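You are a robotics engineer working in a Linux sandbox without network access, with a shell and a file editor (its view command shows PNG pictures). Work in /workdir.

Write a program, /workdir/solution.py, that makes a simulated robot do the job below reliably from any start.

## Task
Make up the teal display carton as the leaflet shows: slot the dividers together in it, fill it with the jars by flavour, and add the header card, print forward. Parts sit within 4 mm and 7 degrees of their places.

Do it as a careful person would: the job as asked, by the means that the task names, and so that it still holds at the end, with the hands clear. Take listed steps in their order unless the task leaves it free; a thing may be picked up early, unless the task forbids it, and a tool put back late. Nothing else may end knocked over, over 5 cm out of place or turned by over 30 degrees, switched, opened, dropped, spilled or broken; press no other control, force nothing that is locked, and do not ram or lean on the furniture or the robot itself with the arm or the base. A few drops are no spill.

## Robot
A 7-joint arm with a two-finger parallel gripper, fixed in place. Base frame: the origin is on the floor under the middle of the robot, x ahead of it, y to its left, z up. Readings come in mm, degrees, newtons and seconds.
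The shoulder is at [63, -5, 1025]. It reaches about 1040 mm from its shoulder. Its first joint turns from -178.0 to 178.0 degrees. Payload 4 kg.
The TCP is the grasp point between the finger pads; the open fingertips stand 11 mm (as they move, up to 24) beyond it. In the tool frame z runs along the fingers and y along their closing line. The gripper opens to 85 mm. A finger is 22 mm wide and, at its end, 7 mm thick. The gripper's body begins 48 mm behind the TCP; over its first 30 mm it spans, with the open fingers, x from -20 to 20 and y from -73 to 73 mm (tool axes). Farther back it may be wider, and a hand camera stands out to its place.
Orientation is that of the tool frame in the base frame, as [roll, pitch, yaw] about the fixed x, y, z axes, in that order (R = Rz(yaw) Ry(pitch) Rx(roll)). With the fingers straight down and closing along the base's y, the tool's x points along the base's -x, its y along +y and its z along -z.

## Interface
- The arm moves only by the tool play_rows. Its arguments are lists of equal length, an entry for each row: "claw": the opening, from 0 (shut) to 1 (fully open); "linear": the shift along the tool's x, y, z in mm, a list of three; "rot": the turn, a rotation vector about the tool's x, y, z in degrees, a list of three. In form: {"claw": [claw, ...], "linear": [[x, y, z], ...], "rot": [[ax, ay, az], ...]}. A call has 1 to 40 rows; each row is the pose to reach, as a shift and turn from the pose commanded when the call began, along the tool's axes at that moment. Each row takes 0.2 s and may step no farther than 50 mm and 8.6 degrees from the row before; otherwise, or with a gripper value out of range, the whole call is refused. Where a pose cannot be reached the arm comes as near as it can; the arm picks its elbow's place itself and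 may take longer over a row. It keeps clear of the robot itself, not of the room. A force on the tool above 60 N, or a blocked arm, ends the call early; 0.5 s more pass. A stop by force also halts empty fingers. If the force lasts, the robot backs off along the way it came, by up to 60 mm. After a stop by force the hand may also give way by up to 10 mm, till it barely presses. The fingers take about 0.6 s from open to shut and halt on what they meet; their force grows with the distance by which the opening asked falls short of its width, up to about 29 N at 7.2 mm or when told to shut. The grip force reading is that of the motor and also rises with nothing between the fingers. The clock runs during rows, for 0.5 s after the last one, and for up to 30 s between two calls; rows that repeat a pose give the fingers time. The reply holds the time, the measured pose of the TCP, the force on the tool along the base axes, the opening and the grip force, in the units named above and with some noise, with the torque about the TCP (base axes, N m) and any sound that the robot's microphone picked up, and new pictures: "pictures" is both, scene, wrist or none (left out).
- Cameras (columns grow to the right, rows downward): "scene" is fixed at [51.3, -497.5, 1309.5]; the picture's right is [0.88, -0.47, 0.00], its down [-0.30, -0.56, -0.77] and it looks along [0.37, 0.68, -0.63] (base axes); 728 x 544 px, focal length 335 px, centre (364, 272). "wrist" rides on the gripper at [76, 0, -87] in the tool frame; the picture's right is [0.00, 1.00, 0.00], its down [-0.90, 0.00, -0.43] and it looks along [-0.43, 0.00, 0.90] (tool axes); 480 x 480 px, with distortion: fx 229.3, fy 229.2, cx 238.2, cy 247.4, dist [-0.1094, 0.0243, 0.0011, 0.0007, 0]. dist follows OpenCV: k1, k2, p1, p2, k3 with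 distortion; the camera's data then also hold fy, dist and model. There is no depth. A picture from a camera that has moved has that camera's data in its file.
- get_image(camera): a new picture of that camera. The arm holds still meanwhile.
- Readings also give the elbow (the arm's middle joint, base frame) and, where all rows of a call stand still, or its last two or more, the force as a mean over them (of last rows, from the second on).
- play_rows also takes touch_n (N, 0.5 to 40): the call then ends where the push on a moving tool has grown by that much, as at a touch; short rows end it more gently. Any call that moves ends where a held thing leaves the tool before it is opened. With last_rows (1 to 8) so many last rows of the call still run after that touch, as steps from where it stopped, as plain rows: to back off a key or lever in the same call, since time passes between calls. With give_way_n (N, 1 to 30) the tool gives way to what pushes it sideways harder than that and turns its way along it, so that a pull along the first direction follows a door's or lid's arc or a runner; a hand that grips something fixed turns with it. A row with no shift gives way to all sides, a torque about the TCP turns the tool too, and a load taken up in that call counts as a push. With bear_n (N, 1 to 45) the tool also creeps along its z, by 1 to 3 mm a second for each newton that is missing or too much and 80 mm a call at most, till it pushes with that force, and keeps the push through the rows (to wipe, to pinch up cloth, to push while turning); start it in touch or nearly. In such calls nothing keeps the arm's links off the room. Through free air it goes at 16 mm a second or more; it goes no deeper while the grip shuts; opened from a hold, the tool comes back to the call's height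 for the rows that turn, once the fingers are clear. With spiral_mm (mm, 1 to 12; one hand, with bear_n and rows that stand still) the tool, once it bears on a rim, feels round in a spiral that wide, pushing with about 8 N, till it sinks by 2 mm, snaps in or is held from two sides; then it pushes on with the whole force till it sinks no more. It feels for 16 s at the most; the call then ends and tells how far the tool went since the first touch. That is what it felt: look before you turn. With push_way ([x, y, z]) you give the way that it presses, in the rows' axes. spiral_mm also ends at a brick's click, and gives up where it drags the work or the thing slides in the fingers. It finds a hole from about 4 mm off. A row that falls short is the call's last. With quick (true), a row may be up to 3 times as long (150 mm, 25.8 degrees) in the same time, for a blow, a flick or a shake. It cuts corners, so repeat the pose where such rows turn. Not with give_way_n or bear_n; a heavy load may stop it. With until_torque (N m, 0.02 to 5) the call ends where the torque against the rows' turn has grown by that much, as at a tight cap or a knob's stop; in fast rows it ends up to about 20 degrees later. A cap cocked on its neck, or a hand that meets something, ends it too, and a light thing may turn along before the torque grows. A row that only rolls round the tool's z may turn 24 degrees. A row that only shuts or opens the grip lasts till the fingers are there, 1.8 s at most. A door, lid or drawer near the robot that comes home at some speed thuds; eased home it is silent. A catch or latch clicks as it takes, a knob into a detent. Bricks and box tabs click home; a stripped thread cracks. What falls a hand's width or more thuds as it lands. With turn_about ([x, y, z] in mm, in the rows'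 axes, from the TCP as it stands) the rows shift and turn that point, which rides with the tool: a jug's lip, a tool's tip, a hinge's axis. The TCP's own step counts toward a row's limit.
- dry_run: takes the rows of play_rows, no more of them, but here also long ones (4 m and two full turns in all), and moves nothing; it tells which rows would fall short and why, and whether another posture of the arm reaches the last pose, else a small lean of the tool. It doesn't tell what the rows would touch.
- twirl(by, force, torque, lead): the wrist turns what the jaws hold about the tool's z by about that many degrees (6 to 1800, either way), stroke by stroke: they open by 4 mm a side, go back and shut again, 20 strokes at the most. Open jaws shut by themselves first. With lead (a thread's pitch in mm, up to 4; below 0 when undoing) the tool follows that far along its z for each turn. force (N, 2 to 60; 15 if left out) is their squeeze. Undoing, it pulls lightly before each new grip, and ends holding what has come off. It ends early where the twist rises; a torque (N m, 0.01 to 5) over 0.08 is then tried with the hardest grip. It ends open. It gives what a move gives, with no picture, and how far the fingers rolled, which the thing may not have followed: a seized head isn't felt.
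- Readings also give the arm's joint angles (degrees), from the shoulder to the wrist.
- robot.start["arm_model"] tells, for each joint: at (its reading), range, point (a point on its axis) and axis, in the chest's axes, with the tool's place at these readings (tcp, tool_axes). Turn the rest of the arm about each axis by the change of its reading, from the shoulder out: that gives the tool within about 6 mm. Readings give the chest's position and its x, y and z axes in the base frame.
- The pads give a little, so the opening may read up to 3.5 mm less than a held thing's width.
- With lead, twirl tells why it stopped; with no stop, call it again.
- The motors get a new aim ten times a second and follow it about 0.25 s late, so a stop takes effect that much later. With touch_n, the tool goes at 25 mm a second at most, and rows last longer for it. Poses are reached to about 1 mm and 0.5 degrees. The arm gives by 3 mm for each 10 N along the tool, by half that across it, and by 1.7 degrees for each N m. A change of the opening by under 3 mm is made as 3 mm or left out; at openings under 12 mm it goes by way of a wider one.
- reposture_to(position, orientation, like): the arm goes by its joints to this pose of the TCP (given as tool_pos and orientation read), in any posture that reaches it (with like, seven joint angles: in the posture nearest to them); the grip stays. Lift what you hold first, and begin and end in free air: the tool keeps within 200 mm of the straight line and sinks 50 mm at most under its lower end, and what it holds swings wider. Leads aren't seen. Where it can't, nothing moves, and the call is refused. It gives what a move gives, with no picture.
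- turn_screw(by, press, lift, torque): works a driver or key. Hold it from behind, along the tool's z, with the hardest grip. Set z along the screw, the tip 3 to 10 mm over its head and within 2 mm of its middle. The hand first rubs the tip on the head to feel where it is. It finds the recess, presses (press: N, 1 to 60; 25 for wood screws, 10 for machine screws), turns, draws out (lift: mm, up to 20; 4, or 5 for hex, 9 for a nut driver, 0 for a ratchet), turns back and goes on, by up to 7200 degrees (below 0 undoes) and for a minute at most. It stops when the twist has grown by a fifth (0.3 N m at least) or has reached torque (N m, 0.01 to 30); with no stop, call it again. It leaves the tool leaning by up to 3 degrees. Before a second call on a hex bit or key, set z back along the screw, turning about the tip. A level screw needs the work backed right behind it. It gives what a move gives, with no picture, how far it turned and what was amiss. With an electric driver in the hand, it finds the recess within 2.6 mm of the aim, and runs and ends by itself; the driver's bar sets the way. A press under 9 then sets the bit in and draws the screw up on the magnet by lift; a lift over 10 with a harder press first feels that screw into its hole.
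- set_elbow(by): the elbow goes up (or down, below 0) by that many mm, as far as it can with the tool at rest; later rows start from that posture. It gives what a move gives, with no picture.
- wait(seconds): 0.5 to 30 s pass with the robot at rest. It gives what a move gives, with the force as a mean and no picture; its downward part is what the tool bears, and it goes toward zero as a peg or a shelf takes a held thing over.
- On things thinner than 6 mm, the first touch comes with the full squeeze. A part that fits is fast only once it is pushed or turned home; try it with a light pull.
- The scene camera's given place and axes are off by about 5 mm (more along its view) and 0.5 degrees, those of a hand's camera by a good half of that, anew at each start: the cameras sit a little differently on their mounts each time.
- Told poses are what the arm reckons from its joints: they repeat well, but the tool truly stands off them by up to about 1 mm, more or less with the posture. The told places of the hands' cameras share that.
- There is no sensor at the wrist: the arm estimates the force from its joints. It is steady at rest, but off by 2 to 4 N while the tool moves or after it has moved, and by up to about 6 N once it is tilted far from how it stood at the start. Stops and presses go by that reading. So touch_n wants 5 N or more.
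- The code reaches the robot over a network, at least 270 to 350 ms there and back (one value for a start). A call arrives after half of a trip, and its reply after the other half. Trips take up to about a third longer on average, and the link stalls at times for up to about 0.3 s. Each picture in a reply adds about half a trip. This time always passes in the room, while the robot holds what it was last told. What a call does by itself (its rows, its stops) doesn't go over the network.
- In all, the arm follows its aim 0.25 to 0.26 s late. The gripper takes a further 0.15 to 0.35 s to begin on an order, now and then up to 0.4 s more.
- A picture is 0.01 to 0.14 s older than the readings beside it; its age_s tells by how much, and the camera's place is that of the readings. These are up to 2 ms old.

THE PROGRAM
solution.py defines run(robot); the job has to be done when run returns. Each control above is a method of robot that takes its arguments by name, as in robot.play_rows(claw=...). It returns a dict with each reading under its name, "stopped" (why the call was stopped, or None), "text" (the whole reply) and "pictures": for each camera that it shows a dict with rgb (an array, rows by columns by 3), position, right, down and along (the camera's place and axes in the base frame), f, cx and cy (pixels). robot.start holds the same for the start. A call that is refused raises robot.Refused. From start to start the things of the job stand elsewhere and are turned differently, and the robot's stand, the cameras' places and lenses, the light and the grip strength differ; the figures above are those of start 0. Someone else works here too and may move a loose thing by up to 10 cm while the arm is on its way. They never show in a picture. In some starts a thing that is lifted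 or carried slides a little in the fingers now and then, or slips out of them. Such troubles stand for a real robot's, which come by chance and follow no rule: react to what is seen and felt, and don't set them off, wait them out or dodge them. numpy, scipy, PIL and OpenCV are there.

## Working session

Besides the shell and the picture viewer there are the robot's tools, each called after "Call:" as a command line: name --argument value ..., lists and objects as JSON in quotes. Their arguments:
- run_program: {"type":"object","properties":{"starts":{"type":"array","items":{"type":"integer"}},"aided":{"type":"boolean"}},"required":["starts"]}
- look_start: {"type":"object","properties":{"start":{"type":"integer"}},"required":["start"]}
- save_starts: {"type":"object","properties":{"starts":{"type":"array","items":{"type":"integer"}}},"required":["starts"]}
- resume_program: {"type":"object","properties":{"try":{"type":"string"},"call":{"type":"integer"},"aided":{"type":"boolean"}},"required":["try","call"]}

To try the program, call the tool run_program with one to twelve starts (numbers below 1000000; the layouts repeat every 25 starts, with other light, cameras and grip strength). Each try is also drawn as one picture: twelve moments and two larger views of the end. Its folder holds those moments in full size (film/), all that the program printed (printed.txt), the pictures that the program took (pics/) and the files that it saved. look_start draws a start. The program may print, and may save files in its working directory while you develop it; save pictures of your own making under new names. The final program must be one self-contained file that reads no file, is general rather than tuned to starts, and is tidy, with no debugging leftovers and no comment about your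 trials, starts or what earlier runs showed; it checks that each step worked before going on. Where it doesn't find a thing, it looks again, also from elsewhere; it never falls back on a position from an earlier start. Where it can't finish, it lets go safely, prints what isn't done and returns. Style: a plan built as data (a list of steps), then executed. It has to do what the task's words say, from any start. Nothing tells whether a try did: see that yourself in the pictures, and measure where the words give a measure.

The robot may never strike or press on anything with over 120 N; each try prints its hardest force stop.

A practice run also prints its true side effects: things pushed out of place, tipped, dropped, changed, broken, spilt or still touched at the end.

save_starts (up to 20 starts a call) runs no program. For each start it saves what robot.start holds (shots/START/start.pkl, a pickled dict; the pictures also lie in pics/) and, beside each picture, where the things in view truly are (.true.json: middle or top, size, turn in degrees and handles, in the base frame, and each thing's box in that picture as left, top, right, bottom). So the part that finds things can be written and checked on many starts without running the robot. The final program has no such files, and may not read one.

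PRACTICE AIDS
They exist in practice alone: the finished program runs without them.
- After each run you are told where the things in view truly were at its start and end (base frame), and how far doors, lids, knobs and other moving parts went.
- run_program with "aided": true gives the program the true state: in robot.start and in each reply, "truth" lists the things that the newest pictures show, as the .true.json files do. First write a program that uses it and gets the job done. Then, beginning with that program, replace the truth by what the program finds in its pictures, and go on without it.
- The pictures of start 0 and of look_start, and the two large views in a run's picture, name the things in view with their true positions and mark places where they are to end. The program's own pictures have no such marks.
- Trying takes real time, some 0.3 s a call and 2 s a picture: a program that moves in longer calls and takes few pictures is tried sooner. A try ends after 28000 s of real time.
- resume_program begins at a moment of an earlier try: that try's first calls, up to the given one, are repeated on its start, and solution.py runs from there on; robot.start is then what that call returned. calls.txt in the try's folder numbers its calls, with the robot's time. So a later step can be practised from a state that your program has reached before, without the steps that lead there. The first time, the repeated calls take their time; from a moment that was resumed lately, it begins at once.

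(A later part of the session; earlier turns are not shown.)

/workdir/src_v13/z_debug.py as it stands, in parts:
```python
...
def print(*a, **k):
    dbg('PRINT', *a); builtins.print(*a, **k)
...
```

```bash
cd /workdir && ls runs/071_start806 && cat > dev/meas71.py <<'E'
import numpy as np
# carton x y yaw | brown brown white white header (x y yaw) | orange x3, lemon x3, guava x3
D={801:"618 -198 -146|632 -218 -146 600 -171 -146 640 -179 124 593 -211 124 666 -269 -146|694 -210 632 -116 662 -162 616 -196 583 -148 648 -242 601 -274 570 -226 537 -179",
802:"563 -236 -132|582 -252 -132 540 -214 -132 580 -212 138 542 -253 138 627 -294 -132|641 -228 556 -151 598 -190 561 -232 518 -194 604 -270 566 -313 521 -275 480 -237",
803:"670 -196 -100|695 -200 80 638 -190 80 671 -167 170 661 -223 170 755 -212 -100|679 -139 620 -129 734 -149 669 -195 724 -206 609 -184 599 -242 657 -251 713 -264",
804:"607 -157 136|590 -174 136 630 -133 136 630 -173 -134 589 -134 -134 547 -218 136|611 -234 690 -153 651 -193 609 -156 649 -114 571 -196 529 -156 569 -116 607 -75",
805:"619 325 -46|637 343 134 596 302 134 596 343 -136 636 302 -136 682 384 -46|618 403 577 364 535 323 618 324 659 362 575 282 615 242 657 283 697 321",
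806:"598 -184 55|577 -171 -125 624 -204 -125 584 -211 145 618 -164 145 527 -135 55|521 -202 616 -267 568 -234 599 -187 647 -219 554 -154 587 -106 635 -140 680 -172",
807:"715 -67 -179|716 -92 -179 715 -35 -179 744 -63 91 687 -64 91 716 -154 -179|773 -60 772 -5 773 -119 713 -5 717 -120 716 -62 660 -121 657 -7 658 -64",
808:"443 535 -33|456 556 147 425 508 147 416 547 -123 464 516 -123 491 607 -33|424 612 359 514 392 563 408 484 441 534 473 581 518 550 488 501 457 451",
809:"609 -147 -138|625 -166 -138 587 -124 -138 627 -126 132 585 -164 132 666 -211 -138|685 -148 610 -64 648 -106 606 -145 568 -101 645 -187 602 -225 563 -183 525 -140",
810:"597 -207 142|582 -226 142 617 -181 142 622 -221 -128 577 -185 -128 543 -274 142|642 -238 678 -195 609 -283 599 -203 634 -157 564 -247 519 -211 555 -169 590 -124",
811:"605 -180 -137|622 -199 -137 582 -157 -137 623 -158 133 581 -198 134 662 -243 -137|683 -182 604 -97 644 -139 602 -178 563 -136 641 -220 600 -258 521 -175 559 -217",
812:"596 -97 -48|614 -80 132 572 -119 132 575 -78 -138 613 -121 -138 661 -40 -48|598 -20 512 -96 556 -57 594 -99 552 -138 636 -61 673 -104 632 -143 590 -180"}
for s,t in D.items():
    c,k,j=[np.array(p.split(),float) for p in t.split('|')]; k=k.reshape(-1,3); j=j.reshape(-1,2)
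    a=np.radians(c[2]); R=np.array([[np.cos(a),-np.sin(a)],[np.sin(a),np.cos(a)]]); L=lambda p:(p-c[:2])@R
    G=[[(0,24.5),(0,-32.5)]]*2+[[(-28.5,-4),(28.5,-4)]]*2+[[(0,86)]]
    ek=[min(np.linalg.norm(L(p[:2])-g) for g in gs) for p,gs in zip(k,G)]
    ea=[abs((p[2]-c[2]-o+m/2)%m-m/2) for p,o,m in zip(k,(0,0,90,90,0),(180,)*4+(360,))]
    ej=[min(np.linalg.norm(L(p)-(57*(i//3-1),57*r-4)) for r in(-1,0,1)) for i,p in enumerate(j)]
    print(s,'cards %.1f mm %.0f deg, jars %.1f mm'%(max(ek),max(ea),max(ej)))
E
python3 dev/meas71.py
```

```text
calls.txt
film
film.png
pics
printed.txt
solution.py
801 cards 0.9 mm 0 deg, jars 1.6 mm
802 cards 1.8 mm 0 deg, jars 2.2 mm
803 cards 1.1 mm 0 deg, jars 3.0 mm
804 cards 1.0 mm 0 deg, jars 2.0 mm
805 cards 1.4 mm 0 deg, jars 2.6 mm
806 cards 1.6 mm 0 deg, jars 2.4 mm
807 cards 1.1 mm 0 deg, jars 2.3 mm
808 cards 1.2 mm 0 deg, jars 3.1 mm
809 cards 1.2 mm 0 deg, jars 1.8 mm
810 cards 1.3 mm 0 deg, jars 2.7 mm
811 cards 1.7 mm 1 deg, jars 2.1 mm
812 cards 1.2 mm 0 deg, jars 1.3 mm
```

View /workdir/runs/071_start807/film.png

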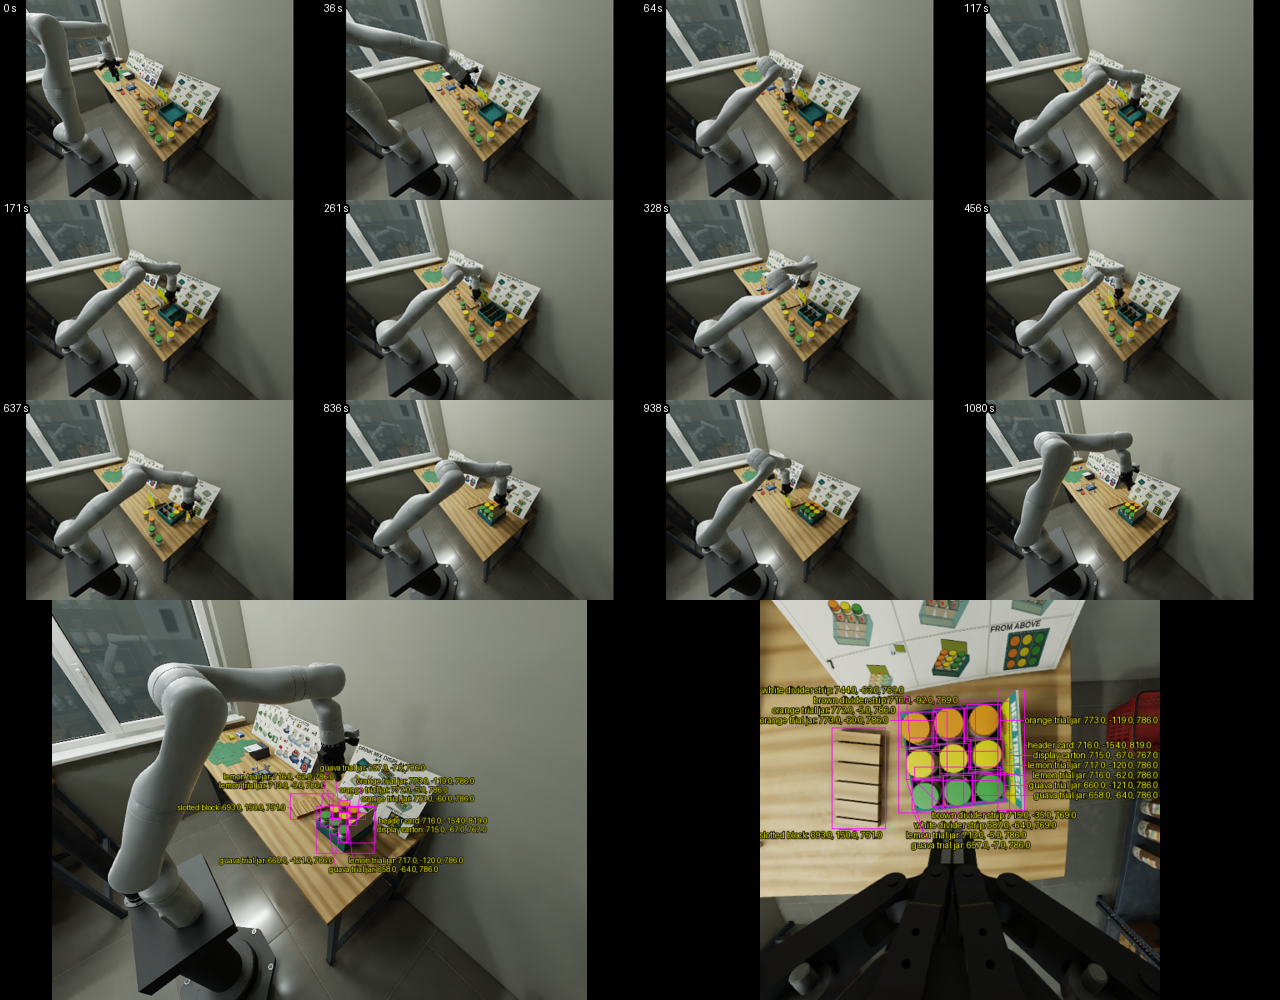

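Call:
run_program --starts '[813,814,815,816,817,818,819,820,821,822,823,824]'

```text
start 813: the program ran to its end; ended at 836 s after 189 calls; force stops 0; side effects: none; picture: runs/072_start813/film.png
truly, at the start (base frame, mm): display carton middle [673.0, -154.0, 767.0], turned -135.0 degrees; brown divider strip middle [757.0, 122.0, 771.0], turned -159.0 degrees; white divider strip middle [787.0, 46.0, 771.0], turned -159.0 degrees; brown divider strip middle [772.0, 84.0, 771.0], turned -159.0 degrees; white divider strip middle [802.0, 8.0, 771.0], turned -159.0 degrees; header card middle [816.0, -29.0, 821.0], turned -159.0 degrees; orange trial jar middle [748.0, 240.0, 782.0], turned -135.0 degrees; orange trial jar middle [531.0, -25.0, 782.0], turned -56.0 degrees; orange trial jar middle [488.0, -273.0, 782.0], turned 171.0 degrees; lemon trial jar middle [574.0, 41.0, 782.0], turned 24.0 degrees; lemon trial jar middle [409.0, -195.0, 782.0], turned -77.0 degrees; lemon trial jar middle [596.0, -301.0, 782.0], turned -5.0 degrees; guava trial jar middle [626.0, 151.0, 782.0], turned -126.0 degrees; guava trial jar middle [460.0, -134.0, 782.0], turned -43.0 degrees; guava trial jar middle [353.0, -121.0, 782.0], turned -64.0 degrees
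truly, at the end (base frame, mm): display carton middle [672.0, -150.0, 767.0], turned -135.0 degrees; brown divider strip middle [690.0, -167.0, 769.0], turned -135.0 degrees; white divider strip middle [690.0, -127.0, 769.0], turned 135.0 degrees; brown divider strip middle [649.0, -127.0, 769.0], turned -135.0 degrees; white divider strip middle [650.0, -167.0, 769.0], turned 135.0 degrees; header card middle [732.0, -210.0, 819.0], turned -135.0 degrees; orange trial jar middle [750.0, -147.0, 786.0], turned -169.0 degrees; orange trial jar middle [670.0, -67.0, 786.0], turned -104.0 degrees; orange trial jar middle [710.0, -107.0, 786.0], turned -136.0 degrees; lemon trial jar middle [670.0, -148.0, 786.0], turned -6.0 degrees; lemon trial jar middle [629.0, -107.0, 786.0], turned 13.0 degrees; lemon trial jar middle [709.0, -188.0, 786.0], turned 32.0 degrees; guava trial jar middle [669.0, -229.0, 786.0], turned -139.0 degrees; guava trial jar middle [629.0, -188.0, 786.0], turned -82.0 degrees; guava trial jar middle [589.0, -147.0, 786.0], turned 46.0 degrees; drink mix display leaflet middle [812.0, -360.0, 873.0], turned -143.0 degrees
The display is made up.

start 814: the program ran to its end; ended at 1082 s after 243 calls; force stops 0; side effects: none; picture: runs/072_start814/film.png
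truly, at the start (base frame, mm): display carton middle [618.0, -184.0, 767.0], turned -47.0 degrees; brown divider strip middle [749.0, 38.0, 771.0], turned -150.0 degrees; white divider strip middle [790.0, -33.0, 771.0], turned -150.0 degrees; brown divider strip middle [769.0, 3.0, 771.0], turned -150.0 degrees; white divider strip middle [811.0, -68.0, 771.0], turned -150.0 degrees; header card middle [830.0, -102.0, 821.0], turned -150.0 degrees; orange trial jar middle [682.0, 114.0, 782.0], turned 126.0 degrees; orange trial jar middle [469.0, -30.0, 782.0], turned -37.0 degrees; orange trial jar middle [520.0, -303.0, 782.0], turned -48.0 degrees; lemon trial jar middle [556.0, 3.0, 782.0], turned -46.0 degrees; lemon trial jar middle [387.0, -223.0, 782.0], turned -10.0 degrees; lemon trial jar middle [471.0, -354.0, 782.0], turned 127.0 degrees; guava trial jar middle [625.0, 44.0, 782.0], turned -56.0 degrees; guava trial jar middle [458.0, -121.0, 782.0], turned -45.0 degrees; guava trial jar middle [371.0, -130.0, 782.0], turned 135.0 degrees
truly, at the end (base frame, mm): display carton middle [609.0, -181.0, 767.0], turned -47.0 degrees; brown divider strip middle [627.0, -164.0, 769.0], turned 133.0 degrees; white divider strip middle [586.0, -163.0, 769.0], turned -137.0 degrees; brown divider strip middle [585.0, -203.0, 769.0], turned 133.0 degrees; white divider strip middle [625.0, -204.0, 769.0], turned -137.0 degrees; header card middle [672.0, -123.0, 819.0], turned -47.0 degrees; orange trial jar middle [608.0, -102.0, 786.0], turned 107.0 degrees; orange trial jar middle [524.0, -181.0, 786.0], turned -84.0 degrees; orange trial jar middle [568.0, -142.0, 786.0], turned -13.0 degrees; lemon trial jar middle [604.0, -183.0, 786.0], turned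 -87.0 degrees; lemon trial jar middle [564.0, -223.0, 786.0], turned 81.0 degrees; lemon trial jar middle [648.0, -144.0, 786.0], turned 105.0 degrees; guava trial jar middle [688.0, -185.0, 786.0], turned -69.0 degrees; guava trial jar middle [644.0, -225.0, 786.0], turned -97.0 degrees; guava trial jar middle [602.0, -264.0, 786.0], turned 73.0 degrees; drink mix display leaflet middle [796.0, -426.0, 873.0], turned -138.0 degrees
Could not slot in the back brown divider: the brown card did not go in
Could not slot in the front brown divider: the brown card did not go in
Could not put the guava jar in the middle row: the guava jar has slipped out of the fingers
Could not put the lemon jar in the front row: the lemon jar is not where it was
The display is made up.

start 815: the program ran to its end; ended at 893 s after 197 calls; force stops 0; side effects: none; picture: runs/072_start815/film.png
truly, at the start (base frame, mm): display carton middle [563.0, -170.0, 767.0], turned -124.0 degrees; brown divider strip middle [665.0, 82.0, 771.0], turned -130.0 degrees; white divider strip middle [728.0, 29.0, 771.0], turned -130.0 degrees; brown divider strip middle [696.0, 56.0, 771.0], turned -130.0 degrees; white divider strip middle [759.0, 3.0, 771.0], turned -130.0 degrees; header card middle [789.0, -22.0, 821.0], turned -130.0 degrees; orange trial jar middle [674.0, 201.0, 782.0], turned 178.0 degrees; orange trial jar middle [465.0, -16.0, 782.0], turned -53.0 degrees; orange trial jar middle [424.0, -263.0, 782.0], turned -54.0 degrees; lemon trial jar middle [492.0, 67.0, 782.0], turned -34.0 degrees; lemon trial jar middle [337.0, -179.0, 782.0], turned -163.0 degrees; lemon trial jar middle [514.0, -347.0, 782.0], turned 53.0 degrees; guava trial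 jar middle [590.0, 132.0, 782.0], turned 179.0 degrees; guava trial jar middle [384.0, -46.0, 782.0], turned -135.0 degrees; guava trial jar middle [301.0, -97.0, 782.0], turned -116.0 degrees
truly, at the end (base frame, mm): display carton middle [556.0, -166.0, 767.0], turned -125.0 degrees; brown divider strip middle [577.0, -180.0, 769.0], turned -125.0 degrees; white divider strip middle [569.0, -140.0, 769.0], turned 145.0 degrees; brown divider strip middle [530.0, -147.0, 769.0], turned -125.0 degrees; white divider strip middle [537.0, -187.0, 769.0], turned 145.0 degrees; header card middle [627.0, -215.0, 819.0], turned -125.0 degrees; orange trial jar middle [632.0, -148.0, 786.0], turned 155.0 degrees; orange trial jar middle [538.0, -83.0, 786.0], turned -163.0 degrees; orange trial jar middle [586.0, -116.0, 786.0], turned 24.0 degrees; lemon trial jar middle [553.0, -163.0, 786.0], turned 26.0 degrees; lemon trial jar middle [505.0, -131.0, 786.0], turned 157.0 degrees; lemon trial jar middle [601.0, -195.0, 786.0], turned 111.0 degrees; guava trial jar middle [567.0, -243.0, 786.0], turned -174.0 degrees; guava trial jar middle [521.0, -210.0, 786.0], turned -35.0 degrees; guava trial jar middle [474.0, -178.0, 786.0], turned -86.0 degrees; slotted block middle [726.0, 25.0, 751.0], turned -130.0 degrees
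Could not slot in the right white divider: the white card is not where it was
The display is made up.

start 816: the program ran to its end; ended at 839 s after 187 calls; force stops 0; side effects: none; picture: runs/072_start816/film.png
truly, at the start (base frame, mm): display carton middle [617.0, -200.0, 767.0], turned -135.0 degrees; brown divider strip middle [752.0, 107.0, 771.0], turned -167.0 degrees; white divider strip middle [770.0, 27.0, 771.0], turned -167.0 degrees; brown divider strip middle [761.0, 67.0, 771.0], turned -167.0 degrees; white divider strip middle [779.0, -13.0, 771.0], turned -167.0 degrees; header card middle [787.0, -51.0, 821.0], turned -167.0 degrees; orange trial jar middle [647.0, 170.0, 782.0], turned -93.0 degrees; orange trial jar middle [497.0, -57.0, 782.0], turned -49.0 degrees; orange trial jar middle [463.0, -341.0, 782.0], turned 15.0 degrees; lemon trial jar middle [571.0, -13.0, 782.0], turned -33.0 degrees; lemon trial jar middle [424.0, -262.0, 782.0], turned -71.0 degrees; lemon trial jar middle [579.0, -449.0, 782.0], turned 161.0 degrees; guava trial jar middle [576.0, 94.0, 782.0], turned -50.0 degrees; guava trial jar middle [398.0, -118.0, 782.0], turned -40.0 degrees; guava trial jar middle [345.0, -212.0, 782.0], turned 19.0 degrees
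truly, at the end (base frame, mm): display carton middle [614.0, -195.0, 767.0], turned -136.0 degrees; brown divider strip middle [632.0, -213.0, 769.0], turned -136.0 degrees; white divider strip middle [632.0, -173.0, 769.0], turned 134.0 degrees; brown divider strip middle [592.0, -172.0, 769.0], turned -136.0 degrees; white divider strip middle [592.0, -212.0, 769.0], turned 134.0 degrees; header card middle [674.0, -257.0, 819.0], turned -136.0 degrees; orange trial jar middle [691.0, -193.0, 786.0], turned -129.0 degrees; orange trial jar middle [613.0, -112.0, 786.0], turned 3.0 degrees; orange trial jar middle [653.0, -153.0, 786.0], turned 19.0 degrees; lemon trial jar middle [612.0, -192.0, 786.0], turned -4.0 degrees; lemon trial jar middle [572.0, -152.0, 786.0], turned 18.0 degrees; lemon trial jar middle [651.0, -233.0, 786.0], turned -152.0 degrees; guava trial jar middle [610.0, -273.0, 786.0], turned -73.0 degrees; guava trial jar middle [530.0, -191.0, 786.0], turned -101.0 degrees; guava trial jar middle [571.0, -232.0, 786.0], turned -22.0 degrees; drink mix display leaflet middle [844.0, -327.0, 873.0], turned -142.0 degrees
The display is made up.

start 817: the program ran to its end; ended at 894 s after 202 calls; force stops 0; side effects: none; picture: runs/072_start817/film.png
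truly, at the start (base frame, mm): display carton middle [596.0, -23.0, 767.0], turned -124.0 degrees; brown divider strip middle [712.0, 197.0, 771.0], turned -144.0 degrees; white divider strip middle [760.0, 130.0, 771.0], turned -144.0 degrees; brown divider strip middle [736.0, 164.0, 771.0], turned -144.0 degrees; white divider strip middle [784.0, 97.0, 771.0], turned -144.0 degrees; header card middle [807.0, 65.0, 821.0], turned -144.0 degrees; orange trial jar middle [701.0, 339.0, 782.0], turned 130.0 degrees; orange trial jar middle [488.0, 97.0, 782.0], turned -46.0 degrees; orange trial jar middle [467.0, -132.0, 782.0], turned -44.0 degrees; lemon trial jar middle [520.0, 175.0, 782.0], turned 163.0 degrees; lemon trial jar middle [417.0, -78.0, 782.0], turned -65.0 degrees; lemon trial jar middle [488.0, -227.0, 782.0], turned -78.0 degrees; guava trial jar middle [616.0, 205.0, 782.0], turned -54.0 degrees; guava trial jar middle [430.0, 43.0, 782.0], turned -61.0 degrees; guava trial jar middle [314.0, -52.0, 782.0], turned 153.0 degrees; drink mix display leaflet middle [739.0, -227.0, 873.0], turned -134.0 degrees
truly, at the end (base frame, mm): display carton middle [593.0, -27.0, 767.0], turned -124.0 degrees; brown divider strip middle [614.0, -41.0, 769.0], turned -124.0 degrees; white divider strip middle [606.0, -2.0, 769.0], turned 146.0 degrees; brown divider strip middle [566.0, -10.0, 769.0], turned -124.0 degrees; white divider strip middle [575.0, -49.0, 769.0], turned 147.0 degrees; header card middle [664.0, -76.0, 819.0], turned -124.0 degrees; orange trial jar middle [667.0, -10.0, 786.0], turned 97.0 degrees; orange trial jar middle [621.0, 21.0, 786.0], turned -2.0 degrees; orange trial jar middle [574.0, 53.0, 786.0], turned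 17.0 degrees; lemon trial jar middle [636.0, -58.0, 786.0], turned 123.0 degrees; lemon trial jar middle [542.0, 6.0, 786.0], turned -114.0 degrees; lemon trial jar middle [590.0, -26.0, 786.0], turned 4.0 degrees; guava trial jar middle [605.0, -106.0, 786.0], turned -46.0 degrees; guava trial jar middle [558.0, -74.0, 786.0], turned -129.0 degrees; guava trial jar middle [510.0, -42.0, 786.0], turned 175.0 degrees; drink mix display leaflet middle [739.0, -227.0, 873.0], turned -134.0 degrees
Could not slot in the back brown divider: the brown card did not go in
The display is made up.

start 818: the program ran to its end; ended at 824 s after 187 calls; force stops 0; side effects: none; picture: runs/072_start818/film.png
truly, at the start (base frame, mm): display carton middle [634.0, -240.0, 767.0], turned -147.0 degrees; brown divider strip middle [743.0, 46.0, 771.0], turned -149.0 degrees; white divider strip middle [786.0, -24.0, 771.0], turned -149.0 degrees; brown divider strip middle [765.0, 11.0, 771.0], turned -149.0 degrees; white divider strip middle [807.0, -59.0, 771.0], turned -149.0 degrees; header card middle [828.0, -92.0, 821.0], turned -149.0 degrees; orange trial jar middle [721.0, 159.0, 782.0], turned -55.0 degrees; orange trial jar middle [512.0, -63.0, 782.0], turned -56.0 degrees; orange trial jar middle [461.0, -291.0, 782.0], turned 153.0 degrees; lemon trial jar middle [565.0, -1.0, 782.0], turned -62.0 degrees; lemon trial jar middle [357.0, -261.0, 782.0], turned -43.0 degrees; lemon trial jar middle [492.0, -380.0, 782.0], turned -39.0 degrees; guava trial jar middle [639.0, 46.0, 782.0], turned 28.0 degrees; guava trial jar middle [448.0, -119.0, 782.0], turned 9.0 degrees; guava trial jar middle [414.0, -219.0, 782.0], turned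 -49.0 degrees
truly, at the end (base frame, mm): display carton middle [632.0, -235.0, 767.0], turned -148.0 degrees; brown divider strip middle [646.0, -256.0, 769.0], turned -148.0 degrees; white divider strip middle [654.0, -217.0, 769.0], turned 123.0 degrees; brown divider strip middle [615.0, -208.0, 769.0], turned -148.0 degrees; white divider strip middle [606.0, -248.0, 769.0], turned 123.0 degrees; header card middle [677.0, -308.0, 819.0], turned -148.0 degrees; orange trial jar middle [708.0, -249.0, 786.0], turned -86.0 degrees; orange trial jar middle [648.0, -153.0, 786.0], turned -116.0 degrees; orange trial jar middle [679.0, -202.0, 786.0], turned -157.0 degrees; lemon trial jar middle [630.0, -232.0, 786.0], turned -44.0 degrees; lemon trial jar middle [600.0, -184.0, 786.0], turned 55.0 degrees; lemon trial jar middle [660.0, -281.0, 786.0], turned -4.0 degrees; guava trial jar middle [612.0, -311.0, 786.0], turned 23.0 degrees; guava trial jar middle [551.0, -215.0, 786.0], turned 76.0 degrees; guava trial jar middle [582.0, -263.0, 786.0], turned -92.0 degrees; drink mix display leaflet middle [895.0, -341.0, 873.0], turned -128.0 degrees
The display is made up.

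start 819: the program ran to its end; ended at 906 s after 208 calls; force stops 0; side effects: none; picture: runs/072_start819/film.png
truly, at the start (base frame, mm): display carton middle [622.0, -269.0, 767.0], turned -136.0 degrees; brown divider strip middle [714.0, -57.0, 771.0], turned -135.0 degrees; white divider strip middle [772.0, -115.0, 771.0], turned -135.0 degrees; brown divider strip middle [743.0, -86.0, 771.0], turned -135.0 degrees; white divider strip middle [801.0, -144.0, 771.0], turned -135.0 degrees; header card middle [829.0, -171.0, 821.0], turned -135.0 degrees; orange trial jar middle [727.0, 58.0, 782.0], turned -174.0 degrees; orange trial jar middle [526.0, -168.0, 782.0], turned -46.0 degrees; orange trial jar middle [482.0, -342.0, 782.0], turned -132.0 degrees; lemon trial jar middle [579.0, -76.0, 782.0], turned -15.0 degrees; lemon trial jar middle [364.0, -340.0, 782.0], turned -113.0 degrees; lemon trial jar middle [577.0, -511.0, 782.0], turned -165.0 degrees; guava trial jar middle [637.0, -3.0, 782.0], turned 58.0 degrees; guava trial jar middle [455.0, -203.0, 782.0], turned -61.0 degrees; guava trial jar middle [409.0, -276.0, 782.0], turned -49.0 degrees
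truly, at the end (base frame, mm): display carton middle [618.0, -263.0, 767.0], turned -138.0 degrees; brown divider strip middle [635.0, -281.0, 769.0], turned -137.0 degrees; white divider strip middle [637.0, -241.0, 769.0], turned 132.0 degrees; brown divider strip middle [597.0, -239.0, 769.0], turned -138.0 degrees; white divider strip middle [595.0, -280.0, 769.0], turned 133.0 degrees; header card middle [676.0, -327.0, 819.0], turned -138.0 degrees; orange trial jar middle [658.0, -222.0, 786.0], turned 168.0 degrees; orange trial jar middle [619.0, -179.0, 786.0], turned -4.0 degrees; orange trial jar middle [696.0, -263.0, 786.0], turned -122.0 degrees; lemon trial jar middle [616.0, -261.0, 786.0], turned -28.0 degrees; lemon trial jar middle [577.0, -218.0, 786.0], turned -116.0 degrees; lemon trial jar middle [653.0, -302.0, 786.0], turned -120.0 degrees; guava trial jar middle [611.0, -340.0, 786.0], turned 67.0 degrees; guava trial jar middle [536.0, -257.0, 786.0], turned 16.0 degrees; guava trial jar middle [575.0, -298.0, 786.0], turned 38.0 degrees; drink mix display leaflet middle [871.0, -403.0, 873.0], turned -151.0 degrees
Could not put the orange jar in the back row: the orange jar has slipped out of the fingers
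Could not put the orange jar in the middle row: the orange jar has slipped out of the fingers
The display is made up.

start 820: the program ran to its end; ended at 813 s after 187 calls; force stops 0; side effects: none; picture: runs/072_start820/film.png
truly, at the start (base frame, mm): display carton middle [623.0, -149.0, 767.0], turned -150.0 degrees; brown divider strip middle [757.0, 101.0, 771.0], turned -155.0 degrees; white divider strip middle [792.0, 27.0, 771.0], turned -155.0 degrees; brown divider strip middle [774.0, 64.0, 771.0], turned -155.0 degrees; white divider strip middle [809.0, -10.0, 771.0], turned -155.0 degrees; header card middle [826.0, -46.0, 821.0], turned -155.0 degrees; orange trial jar middle [702.0, 211.0, 782.0], turned -137.0 degrees; orange trial jar middle [518.0, -3.0, 782.0], turned -85.0 degrees; orange trial jar middle [494.0, -261.0, 782.0], turned -21.0 degrees; lemon trial jar middle [585.0, 72.0, 782.0], turned -48.0 degrees; lemon trial jar middle [432.0, -196.0, 782.0], turned -74.0 degrees; lemon trial jar middle [563.0, -321.0, 782.0], turned -77.0 degrees; guava trial jar middle [652.0, 115.0, 782.0], turned -27.0 degrees; guava trial jar middle [451.0, -57.0, 782.0], turned 62.0 degrees; guava trial jar middle [366.0, -137.0, 782.0], turned 86.0 degrees; slotted block middle [793.0, 24.0, 751.0], turned -155.0 degrees
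truly, at the end (base frame, mm): display carton middle [613.0, -146.0, 767.0], turned -151.0 degrees; brown divider strip middle [626.0, -167.0, 769.0], turned -150.0 degrees; white divider strip middle [636.0, -129.0, 769.0], turned 119.0 degrees; brown divider strip middle [598.0, -118.0, 769.0], turned -151.0 degrees; white divider strip middle [587.0, -157.0, 769.0], turned 119.0 degrees; header card middle [655.0, -222.0, 819.0], turned -151.0 degrees; orange trial jar middle [688.0, -162.0, 786.0], turned -172.0 degrees; orange trial jar middle [634.0, -64.0, 786.0], turned -59.0 degrees; orange trial jar middle [661.0, -113.0, 786.0], turned -44.0 degrees; lemon trial jar middle [611.0, -142.0, 786.0], turned -54.0 degrees; lemon trial jar middle [583.0, -91.0, 786.0], turned -120.0 degrees; lemon trial jar middle [640.0, -192.0, 786.0], turned -45.0 degrees; guava trial jar middle [589.0, -220.0, 786.0], turned -46.0 degrees; guava trial jar middle [561.0, -169.0, 786.0], turned -14.0 degrees; guava trial jar middle [534.0, -120.0, 786.0], turned 10.0 degrees; drink mix display leaflet middle [797.0, -318.0, 873.0], turned -136.0 degrees
The display is made up.

start 821: the program ran to its end; ended at 959 s after 215 calls; force stops 0; side effects: none; picture: runs/072_start821/film.png
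truly, at the start (base frame, mm): display carton middle [585.0, -176.0, 767.0], turned -138.0 degrees; brown divider strip middle [703.0, 105.0, 771.0], turned -149.0 degrees; white divider strip middle [744.0, 34.0, 771.0], turned -149.0 degrees; brown divider strip middle [724.0, 69.0, 771.0], turned -149.0 degrees; white divider strip middle [765.0, -1.0, 771.0], turned -149.0 degrees; header card middle [785.0, -35.0, 821.0], turned -149.0 degrees; orange trial jar middle [633.0, 175.0, 782.0], turned -57.0 degrees; orange trial jar middle [466.0, -27.0, 782.0], turned -159.0 degrees; orange trial jar middle [442.0, -281.0, 782.0], turned 102.0 degrees; lemon trial jar middle [543.0, 23.0, 782.0], turned -41.0 degrees; lemon trial jar middle [389.0, -187.0, 782.0], turned -68.0 degrees; lemon trial jar middle [503.0, -351.0, 782.0], turned 103.0 degrees; guava trial jar middle [509.0, 110.0, 782.0], turned 159.0 degrees; guava trial jar middle [423.0, -99.0, 782.0], turned -111.0 degrees; guava trial jar middle [280.0, -183.0, 782.0], turned 54.0 degrees
truly, at the end (base frame, mm): display carton middle [579.0, -181.0, 767.0], turned -138.0 degrees; brown divider strip middle [595.0, -199.0, 769.0], turned -138.0 degrees; white divider strip middle [597.0, -160.0, 769.0], turned 132.0 degrees; brown divider strip middle [557.0, -157.0, 769.0], turned -138.0 degrees; white divider strip middle [555.0, -198.0, 769.0], turned 132.0 degrees; header card middle [636.0, -246.0, 819.0], turned -138.0 degrees; orange trial jar middle [657.0, -183.0, 786.0], turned -94.0 degrees; orange trial jar middle [581.0, -97.0, 786.0], turned 115.0 degrees; orange trial jar middle [619.0, -140.0, 786.0], turned 172.0 degrees; lemon trial jar middle [577.0, -178.0, 786.0], turned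 -5.0 degrees; lemon trial jar middle [538.0, -136.0, 786.0], turned -111.0 degrees; lemon trial jar middle [614.0, -220.0, 786.0], turned 148.0 degrees; guava trial jar middle [573.0, -259.0, 786.0], turned 103.0 degrees; guava trial jar middle [534.0, -215.0, 786.0], turned -24.0 degrees; guava trial jar middle [495.0, -173.0, 786.0], turned -90.0 degrees; drink mix display leaflet middle [814.0, -257.0, 873.0], turned -134.0 degrees
Could not slot in the back brown divider: the brown card did not go in
Could not slot in the back brown divider: the brown card did not go in
The display is made up.

start 822: the program ran to its end; ended at 890 s after 202 calls; force stops 0; side effects: none; picture: runs/072_start822/film.png
truly, at the start (base frame, mm): display carton middle [585.0, -110.0, 767.0], turned -138.0 degrees; brown divider strip middle [709.0, 85.0, 771.0], turned -145.0 degrees; white divider strip middle [756.0, 18.0, 771.0], turned -145.0 degrees; brown divider strip middle [733.0, 51.0, 771.0], turned -145.0 degrees; white divider strip middle [780.0, -16.0, 771.0], turned -145.0 degrees; header card middle [802.0, -48.0, 821.0], turned -145.0 degrees; orange trial jar middle [667.0, 190.0, 782.0], turned 17.0 degrees; orange trial jar middle [472.0, 30.0, 782.0], turned -150.0 degrees; orange trial jar middle [441.0, -260.0, 782.0], turned 21.0 degrees; lemon trial jar middle [556.0, 71.0, 782.0], turned -43.0 degrees; lemon trial jar middle [381.0, -164.0, 782.0], turned 124.0 degrees; lemon trial jar middle [574.0, -337.0, 782.0], turned -22.0 degrees; guava trial jar middle [587.0, 142.0, 782.0], turned -46.0 degrees; guava trial jar middle [404.0, -30.0, 782.0], turned -83.0 degrees; guava trial jar middle [291.0, -81.0, 782.0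], turned 9.0 degrees; slotted block middle [758.0, 15.0, 751.0], turned -145.0 degrees
truly, at the end (base frame, mm): display carton middle [578.0, -103.0, 767.0], turned -138.0 degrees; brown divider strip middle [594.0, -122.0, 769.0], turned -138.0 degrees; white divider strip middle [597.0, -82.0, 769.0], turned 132.0 degrees; brown divider strip middle [556.0, -80.0, 769.0], turned -138.0 degrees; white divider strip middle [554.0, -120.0, 769.0], turned 133.0 degrees; header card middle [635.0, -168.0, 819.0], turned -138.0 degrees; orange trial jar middle [656.0, -104.0, 786.0], turned -13.0 degrees; orange trial jar middle [579.0, -19.0, 786.0], turned -115.0 degrees; orange trial jar middle [619.0, -62.0, 786.0], turned 91.0 degrees; lemon trial jar middle [576.0, -100.0, 786.0], turned -85.0 degrees; lemon trial jar middle [536.0, -58.0, 786.0], turned 72.0 degrees; lemon trial jar middle [614.0, -143.0, 786.0], turned 13.0 degrees; guava trial jar middle [571.0, -180.0, 786.0], turned -61.0 degrees; guava trial jar middle [533.0, -139.0, 786.0], turned -6.0 degrees; guava trial jar middle [494.0, -95.0, 786.0], turned -154.0 degrees; drink mix display leaflet middle [856.0, -225.0, 873.0], turned -134.0 degrees
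Could not slot in the front brown divider: the brown card did not go in
The display is made up.

start 823: the program ran to its end; ended at 857 s after 194 calls; force stops 0; side effects: none; picture: runs/072_start823/film.png
truly, at the start (base frame, mm): display carton middle [626.0, -73.0, 767.0], turned -132.0 degrees; brown divider strip middle [718.0, 148.0, 771.0], turned -137.0 degrees; white divider strip middle [774.0, 88.0, 771.0], turned -137.0 degrees; brown divider strip middle [746.0, 118.0, 771.0], turned -137.0 degrees; white divider strip middle [802.0, 58.0, 771.0], turned -137.0 degrees; header card middle [829.0, 30.0, 821.0], turned -137.0 degrees; orange trial jar middle [676.0, 272.0, 782.0], turned 8.0 degrees; orange trial jar middle [473.0, 36.0, 782.0], turned -5.0 degrees; orange trial jar middle [462.0, -218.0, 782.0], turned -86.0 degrees; lemon trial jar middle [546.0, 89.0, 782.0], turned -24.0 degrees; lemon trial jar middle [403.0, -132.0, 782.0], turned -56.0 degrees; lemon trial jar middle [531.0, -343.0, 782.0], turned 93.0 degrees; guava trial jar middle [635.0, 153.0, 782.0], turned -58.0 degrees; guava trial jar middle [371.0, -16.0, 782.0], turned -151.0 degrees; guava trial jar middle [319.0, -75.0, 782.0], turned -149.0 degrees; drink mix display leaflet middle [834.0, -247.0, 873.0], turned -153.0 degrees
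truly, at the end (base frame, mm): display carton middle [618.0, -67.0, 767.0], turned -132.0 degrees; brown divider strip middle [637.0, -83.0, 769.0], turned -132.0 degrees; white divider strip middle [634.0, -43.0, 769.0], turned 138.0 degrees; brown divider strip middle [594.0, -46.0, 769.0], turned -132.0 degrees; white divider strip middle [597.0, -86.0, 769.0], turned 139.0 degrees; header card middle [682.0, -124.0, 819.0], turned -132.0 degrees; orange trial jar middle [697.0, -60.0, 786.0], turned -14.0 degrees; orange trial jar middle [611.0, 16.0, 786.0], turned -83.0 degrees; orange trial jar middle [654.0, -22.0, 786.0], turned -110.0 degrees; lemon trial jar middle [618.0, -64.0, 786.0], turned -73.0 degrees; lemon trial jar middle [572.0, -26.0, 786.0], turned -102.0 degrees; lemon trial jar middle [657.0, -103.0, 786.0], turned 110.0 degrees; guava trial jar middle [620.0, -144.0, 786.0], turned -48.0 degrees; guava trial jar middle [577.0, -108.0, 786.0], turned -59.0 degrees; guava trial jar middle [535.0, -69.0, 786.0], turned -36.0 degrees; drink mix display leaflet middle [834.0, -247.0, 873.0], turned -153.0 degrees
Could not put the lemon jar in the back row: the lemon jar is not where it was
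The display is made up.

start 824: the program ran to its end; ended at 897 s after 198 calls; force stops 0; side effects: none; picture: runs/072_start824/film.png
truly, at the start (base frame, mm): display carton middle [560.0, -170.0, 767.0], turned -48.0 degrees; brown divider strip middle [711.0, 53.0, 771.0], turned -157.0 degrees; white divider strip middle [743.0, -22.0, 771.0], turned -157.0 degrees; brown divider strip middle [727.0, 15.0, 771.0], turned -157.0 degrees; white divider strip middle [760.0, -60.0, 771.0], turned -157.0 degrees; header card middle [775.0, -96.0, 821.0], turned -157.0 degrees; orange trial jar middle [679.0, 144.0, 782.0], turned -10.0 degrees; orange trial jar middle [442.0, -81.0, 782.0], turned -49.0 degrees; orange trial jar middle [421.0, -352.0, 782.0], turned -17.0 degrees; lemon trial jar middle [489.0, -20.0, 782.0], turned 164.0 degrees; lemon trial jar middle [408.0, -247.0, 782.0], turned 39.0 degrees; lemon trial jar middle [513.0, -418.0, 782.0], turned -54.0 degrees; guava trial jar middle [584.0, 83.0, 782.0], turned -11.0 degrees; guava trial jar middle [382.0, -139.0, 782.0], turned -56.0 degrees; guava trial jar middle [325.0, -207.0, 782.0], turned -24.0 degrees
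truly, at the end (base frame, mm): display carton middle [553.0, -164.0, 767.0], turned -47.0 degrees; brown divider strip middle [571.0, -147.0, 769.0], turned 133.0 degrees; white divider strip middle [531.0, -146.0, 769.0], turned -137.0 degrees; brown divider strip middle [529.0, -186.0, 769.0], turned 133.0 degrees; white divider strip middle [569.0, -188.0, 769.0], turned -137.0 degrees; header card middle [616.0, -106.0, 819.0], turned -47.0 degrees; orange trial jar middle [553.0, -86.0, 786.0], turned -60.0 degrees; orange trial jar middle [469.0, -164.0, 786.0], turned 60.0 degrees; orange trial jar middle [511.0, -126.0, 786.0], turned 21.0 degrees; lemon trial jar middle [508.0, -206.0, 786.0], turned 132.0 degrees; lemon trial jar middle [550.0, -168.0, 786.0], turned 17.0 degrees; lemon trial jar middle [593.0, -129.0, 786.0], turned -31.0 degrees; guava trial jar middle [630.0, -169.0, 786.0], turned -18.0 degrees; guava trial jar middle [589.0, -209.0, 786.0], turned 42.0 degrees; guava trial jar middle [547.0, -248.0, 786.0], turned 94.0 degrees; drink mix display leaflet middle [839.0, -333.0, 873.0], turned -120.0 degrees
Could not add the header card, print forward: the header card is not in its place
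The display is made up.
```

```bash
cd /workdir && python3 - <<'E'
s=open('dev/meas71.py').read()
D='''D={813:"672 -150 -135|690 -167 -135 649 -127 -135 690 -127 135 650 -167 135 732 -210 -135|750 -147 670 -67 710 -107 670 -148 629 -107 709 -188 669 -229 629 -188 589 -147",
814:"609 -181 -47|627 -164 133 585 -203 133 586 -163 -137 625 -204 -137 672 -123 -47|608 -102 524 -181 568 -142 604 -183 564 -223 648 -144 688 -185 644 -225 602 -264",
815:"556 -166 -125|577 -180 -125 530 -147 -125 569 -140 145 537 -187 145 627 -215 -125|632 -148 538 -83 586 -116 553 -163 505 -131 601 -195 567 -243 521 -210 474 -178",
816:"614 -195 -136|632 -213 -136 592 -172 -136 632 -173 134 592 -212 134 674 -257 -136|691 -193 613 -112 653 -153 612 -192 572 -152 651 -233 610 -273 530 -191 571 -232",
817:"593 -27 -124|614 -41 -124 566 -10 -124 606 -2 146 575 -49 147 664 -76 -124|667 -10 621 21 574 53 636 -58 542 6 590 -26 605 -106 558 -74 510 -42",
818:"632 -235 -148|646 -256 -148 615 -208 -148 654 -217 123 606 -248 123 677 -308 -148|708 -249 648 -153 679 -202 630 -232 600 -184 660 -281 612 -311 551 -215 582 -263",
819:"618 -263 -138|635 -281 -137 597 -239 -138 637 -241 132 595 -280 133 676 -327 -138|658 -222 619 -179 696 -263 616 -261 577 -218 653 -302 611 -340 536 -257 575 -298",
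820:"613 -146 -151|626 -167 -150 598 -118 -151 636 -129 119 587 -157 119 655 -222 -151|688 -162 634 -64 661 -113 611 -142 583 -91 640 -192 589 -220 561 -169 534 -120",
821:"579 -181 -138|595 -199 -138 557 -157 -138 597 -160 132 555 -198 132 636 -246 -138|657 -183 581 -97 619 -140 577 -178 538 -136 614 -220 573 -259 534 -215 495 -173",
822:"578 -103 -138|594 -122 -138 556 -80 -138 597 -82 132 554 -120 133 635 -168 -138|656 -104 579 -19 619 -62 576 -100 536 -58 614 -143 571 -180 533 -139 494 -95",
823:"618 -67 -132|637 -83 -132 594 -46 -132 634 -43 138 597 -86 139 682 -124 -132|697 -60 611 16 654 -22 618 -64 572 -26 657 -103 620 -144 577 -108 535 -69",
824:"553 -164 -47|571 -147 133 529 -186 133 531 -146 -137 569 -188 -137 616 -106 -47|553 -86 469 -164 511 -126 508 -206 550 -168 593 -129 630 -169 589 -209 547 -248"}
'''
exec('import numpy as np\n'+D+s[s.index('for s,t in'):])
E
ls runs/072_start824/pics | grep png | tail -14 | tr '\n' ' '; grep -n "def print_share" -A16 src/c_vision.py
python3 - <<'E'
import glob,cv2,numpy as np
f=sorted(glob.glob('/workdir/runs/072_start824/pics/*wrist*.*g'))[-12:]
im=[cv2.resize(cv2.imread(x),(320,320)) for x in f]
cv2.imwrite('/workdir/dev/m.png',np.vstack([np.hstack(im[i:i+4]) for i in range(0,12,4)]))
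E
```

```text
813 cards 1.1 mm 0 deg, jars 1.2 mm
814 cards 0.8 mm 0 deg, jars 2.2 mm
815 cards 0.9 mm 0 deg, jars 2.1 mm
816 cards 1.3 mm 0 deg, jars 1.0 mm
817 cards 1.4 mm 1 deg, jars 2.1 mm
818 cards 1.3 mm 1 deg, jars 1.6 mm
819 cards 1.2 mm 1 deg, jars 2.0 mm
820 cards 1.2 mm 1 deg, jars 2.8 mm
821 cards 1.2 mm 0 deg, jars 1.2 mm
822 cards 1.2 mm 1 deg, jars 1.3 mm
823 cards 1.2 mm 1 deg, jars 3.0 mm
824 cards 0.7 mm 0 deg, jars 1.7 mm
216_wrist.png 218_wrist.png 222_wrist.png 231_wrist.png 232_wrist.png 233_wrist.png 234_wrist.png 237_wrist.png 238_wrist.png 239_wrist.png 241_wrist.png 242_wrist.png 243_wrist.png 244_wrist.png 355:def print_share(view, header):
356-    """How much of the header's print a view shows: a teal band over yellow, however pale or dim the light makes them."""
357-    def share(lean, heights, low, high):
358-        def tinged(rgb):
359-            hue, saturation, _ = hsv(rgb)
360-            return (low < hue) & (hue < high) & (saturation > 0.1)
361-
362-        points = [(x, -1.5, z) for x in range(-75, 76, 5) for z in heights]
363-        return mean_seen(view.measure(apply(header @ pose(lean=lean), points), tinged))
364-
365-    if apply(inverse(header), view.eye)[1] > -30:
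366-        return 0.0
367-    return max(min(share(lean, range(115, 146, 5), 100, 215), share(lean, (92, 98, 104), 44, 85)) for lean in (-3, -1, 1, 3))
368-
369-
370-def search_lean(view, block, seat):
371-    """The header's frame in the block, leant so that the white top edge and the teal band under it are met."""
```

View /workdir/dev/m.png

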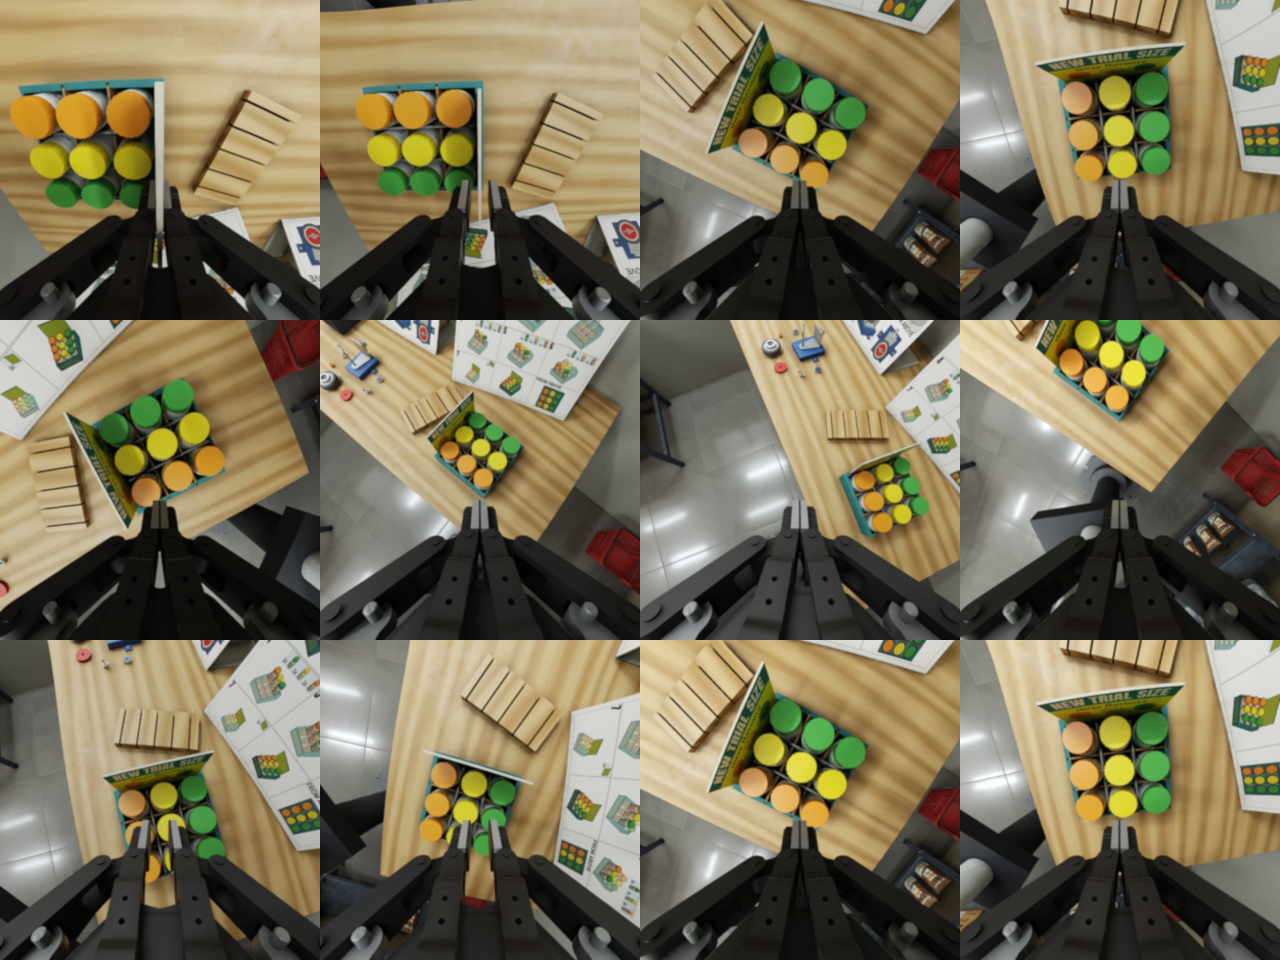

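```bash
cd /workdir && grep -n "^class View" -A22 src/c_vision.py | head -40; head -c 500 runs/072_start824/pics/232_wrist.json; ls runs/072_start824/pics | grep png | head -14 | tr '\n' ' '; grep -n "^def fit_carton" -A22 src/c_vision.py
```

```text
3:class View:
4-    """A picture with its camera.  The opening is given for the hand's camera only."""
5-
6-    def __init__(self, picture, opening=None, correction=np.eye(4)):
7-        self.rgb = np.asarray(picture["rgb"], np.float32)
8-        self.focal = np.array([picture["f"], picture.get("fy", picture["f"])])
9-        self.centre = np.array([picture["cx"], picture["cy"]])
10-        self.distortion = np.array(picture.get("dist", np.zeros(5)), float)
11-        self.told = pose(picture["position"])
12-        axes = np.column_stack([picture["right"], picture["down"], picture["along"]])
13-        self.told[:3, :3] = Rotation.from_matrix(axes).as_matrix()
14-        self.frame = self.told @ correction
15-        self.opening = opening
16-
17-    @property
18-    def eye(self):
19-        return origin(self.frame)
20-
21-    def project(self, points):
22-        local = (points - self.eye) @ self.frame[:3, :3]
23-        x, y = (np.clip(local[..., k] / np.maximum(local[..., 2], 1e-3), -4, 4) for k in (0, 1))
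24-        k1, k2, p1, p2, k3 = self.distortion
25-        r = x * x + y * y
{"position": [553.9, -166.2, 1072.1], "right": [-0.3183, -0.948, 0.0037], "down": [-0.9183, 0.3093, 0.247], "along": [-0.2353, 0.0753, -0.969], "f": 229.3, "cx": 238.2, "cy": 247.4, "fy": 229.2, "dist": [-0.1094, 0.0243, 0.0011, 0.0007, 0], "model": "radial", "age_s": 0.034}000_scene.png 000_wrist.png 001_wrist.png 002_scene.png 005_wrist.png 006_wrist.png 008_wrist.png 009_wrist.png 014_wrist.png 015_wrist.png 017_wrist.png 019_wrist.png 020_wrist.png 022_wrist.png 269:def fit_carton(view, carton, solids, reaches=(8, 4, 2), rise=0.01):
270-    """The share of the carton's edges that agree with a view, and its frame refined in that view."""
271-    def place(v):
272-        return [carton @ pose(v[:3], v[3])]
273-
274-    spread = np.array([reaches[0], reaches[0], rise, reaches[0] / 2])
275-    values, agreed, expected = fit_edges([carton_sight(view, carton, solids)], place, spread, reaches)
276-    dbg('fit_carton', values, agreed, expected)  #dbg
277-    return Fit(agreed[0] / max(expected[0], 16), place(values)[0])
278-
279-
280-def calibrate(views, carton):
281-    """How the hand's camera truly sits on its mount, and the carton's frame, from views of the empty carton."""
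282-    def place(v):
283-        for view in views:
284-            view.frame = view.told @ twist(v[4:7], v[7:])
285-        return [carton @ pose(v[:3], v[3])] * len(views)
286-
287-    views = [copy(view) for view in views]
288-    sights = [carton_sight(view, carton) for view in views]
289-    values, agreed, expected = fit_edges(sights, place, np.array([10, 10, 5, 5, 4, 4, 6, 0.5, 0.5, 0.5]), (9, 5, 3, 2))
290-    return twist(values[4:7], values[7:]), place(values)[0], agreed / np.maximum(expected, 40)
291-
```

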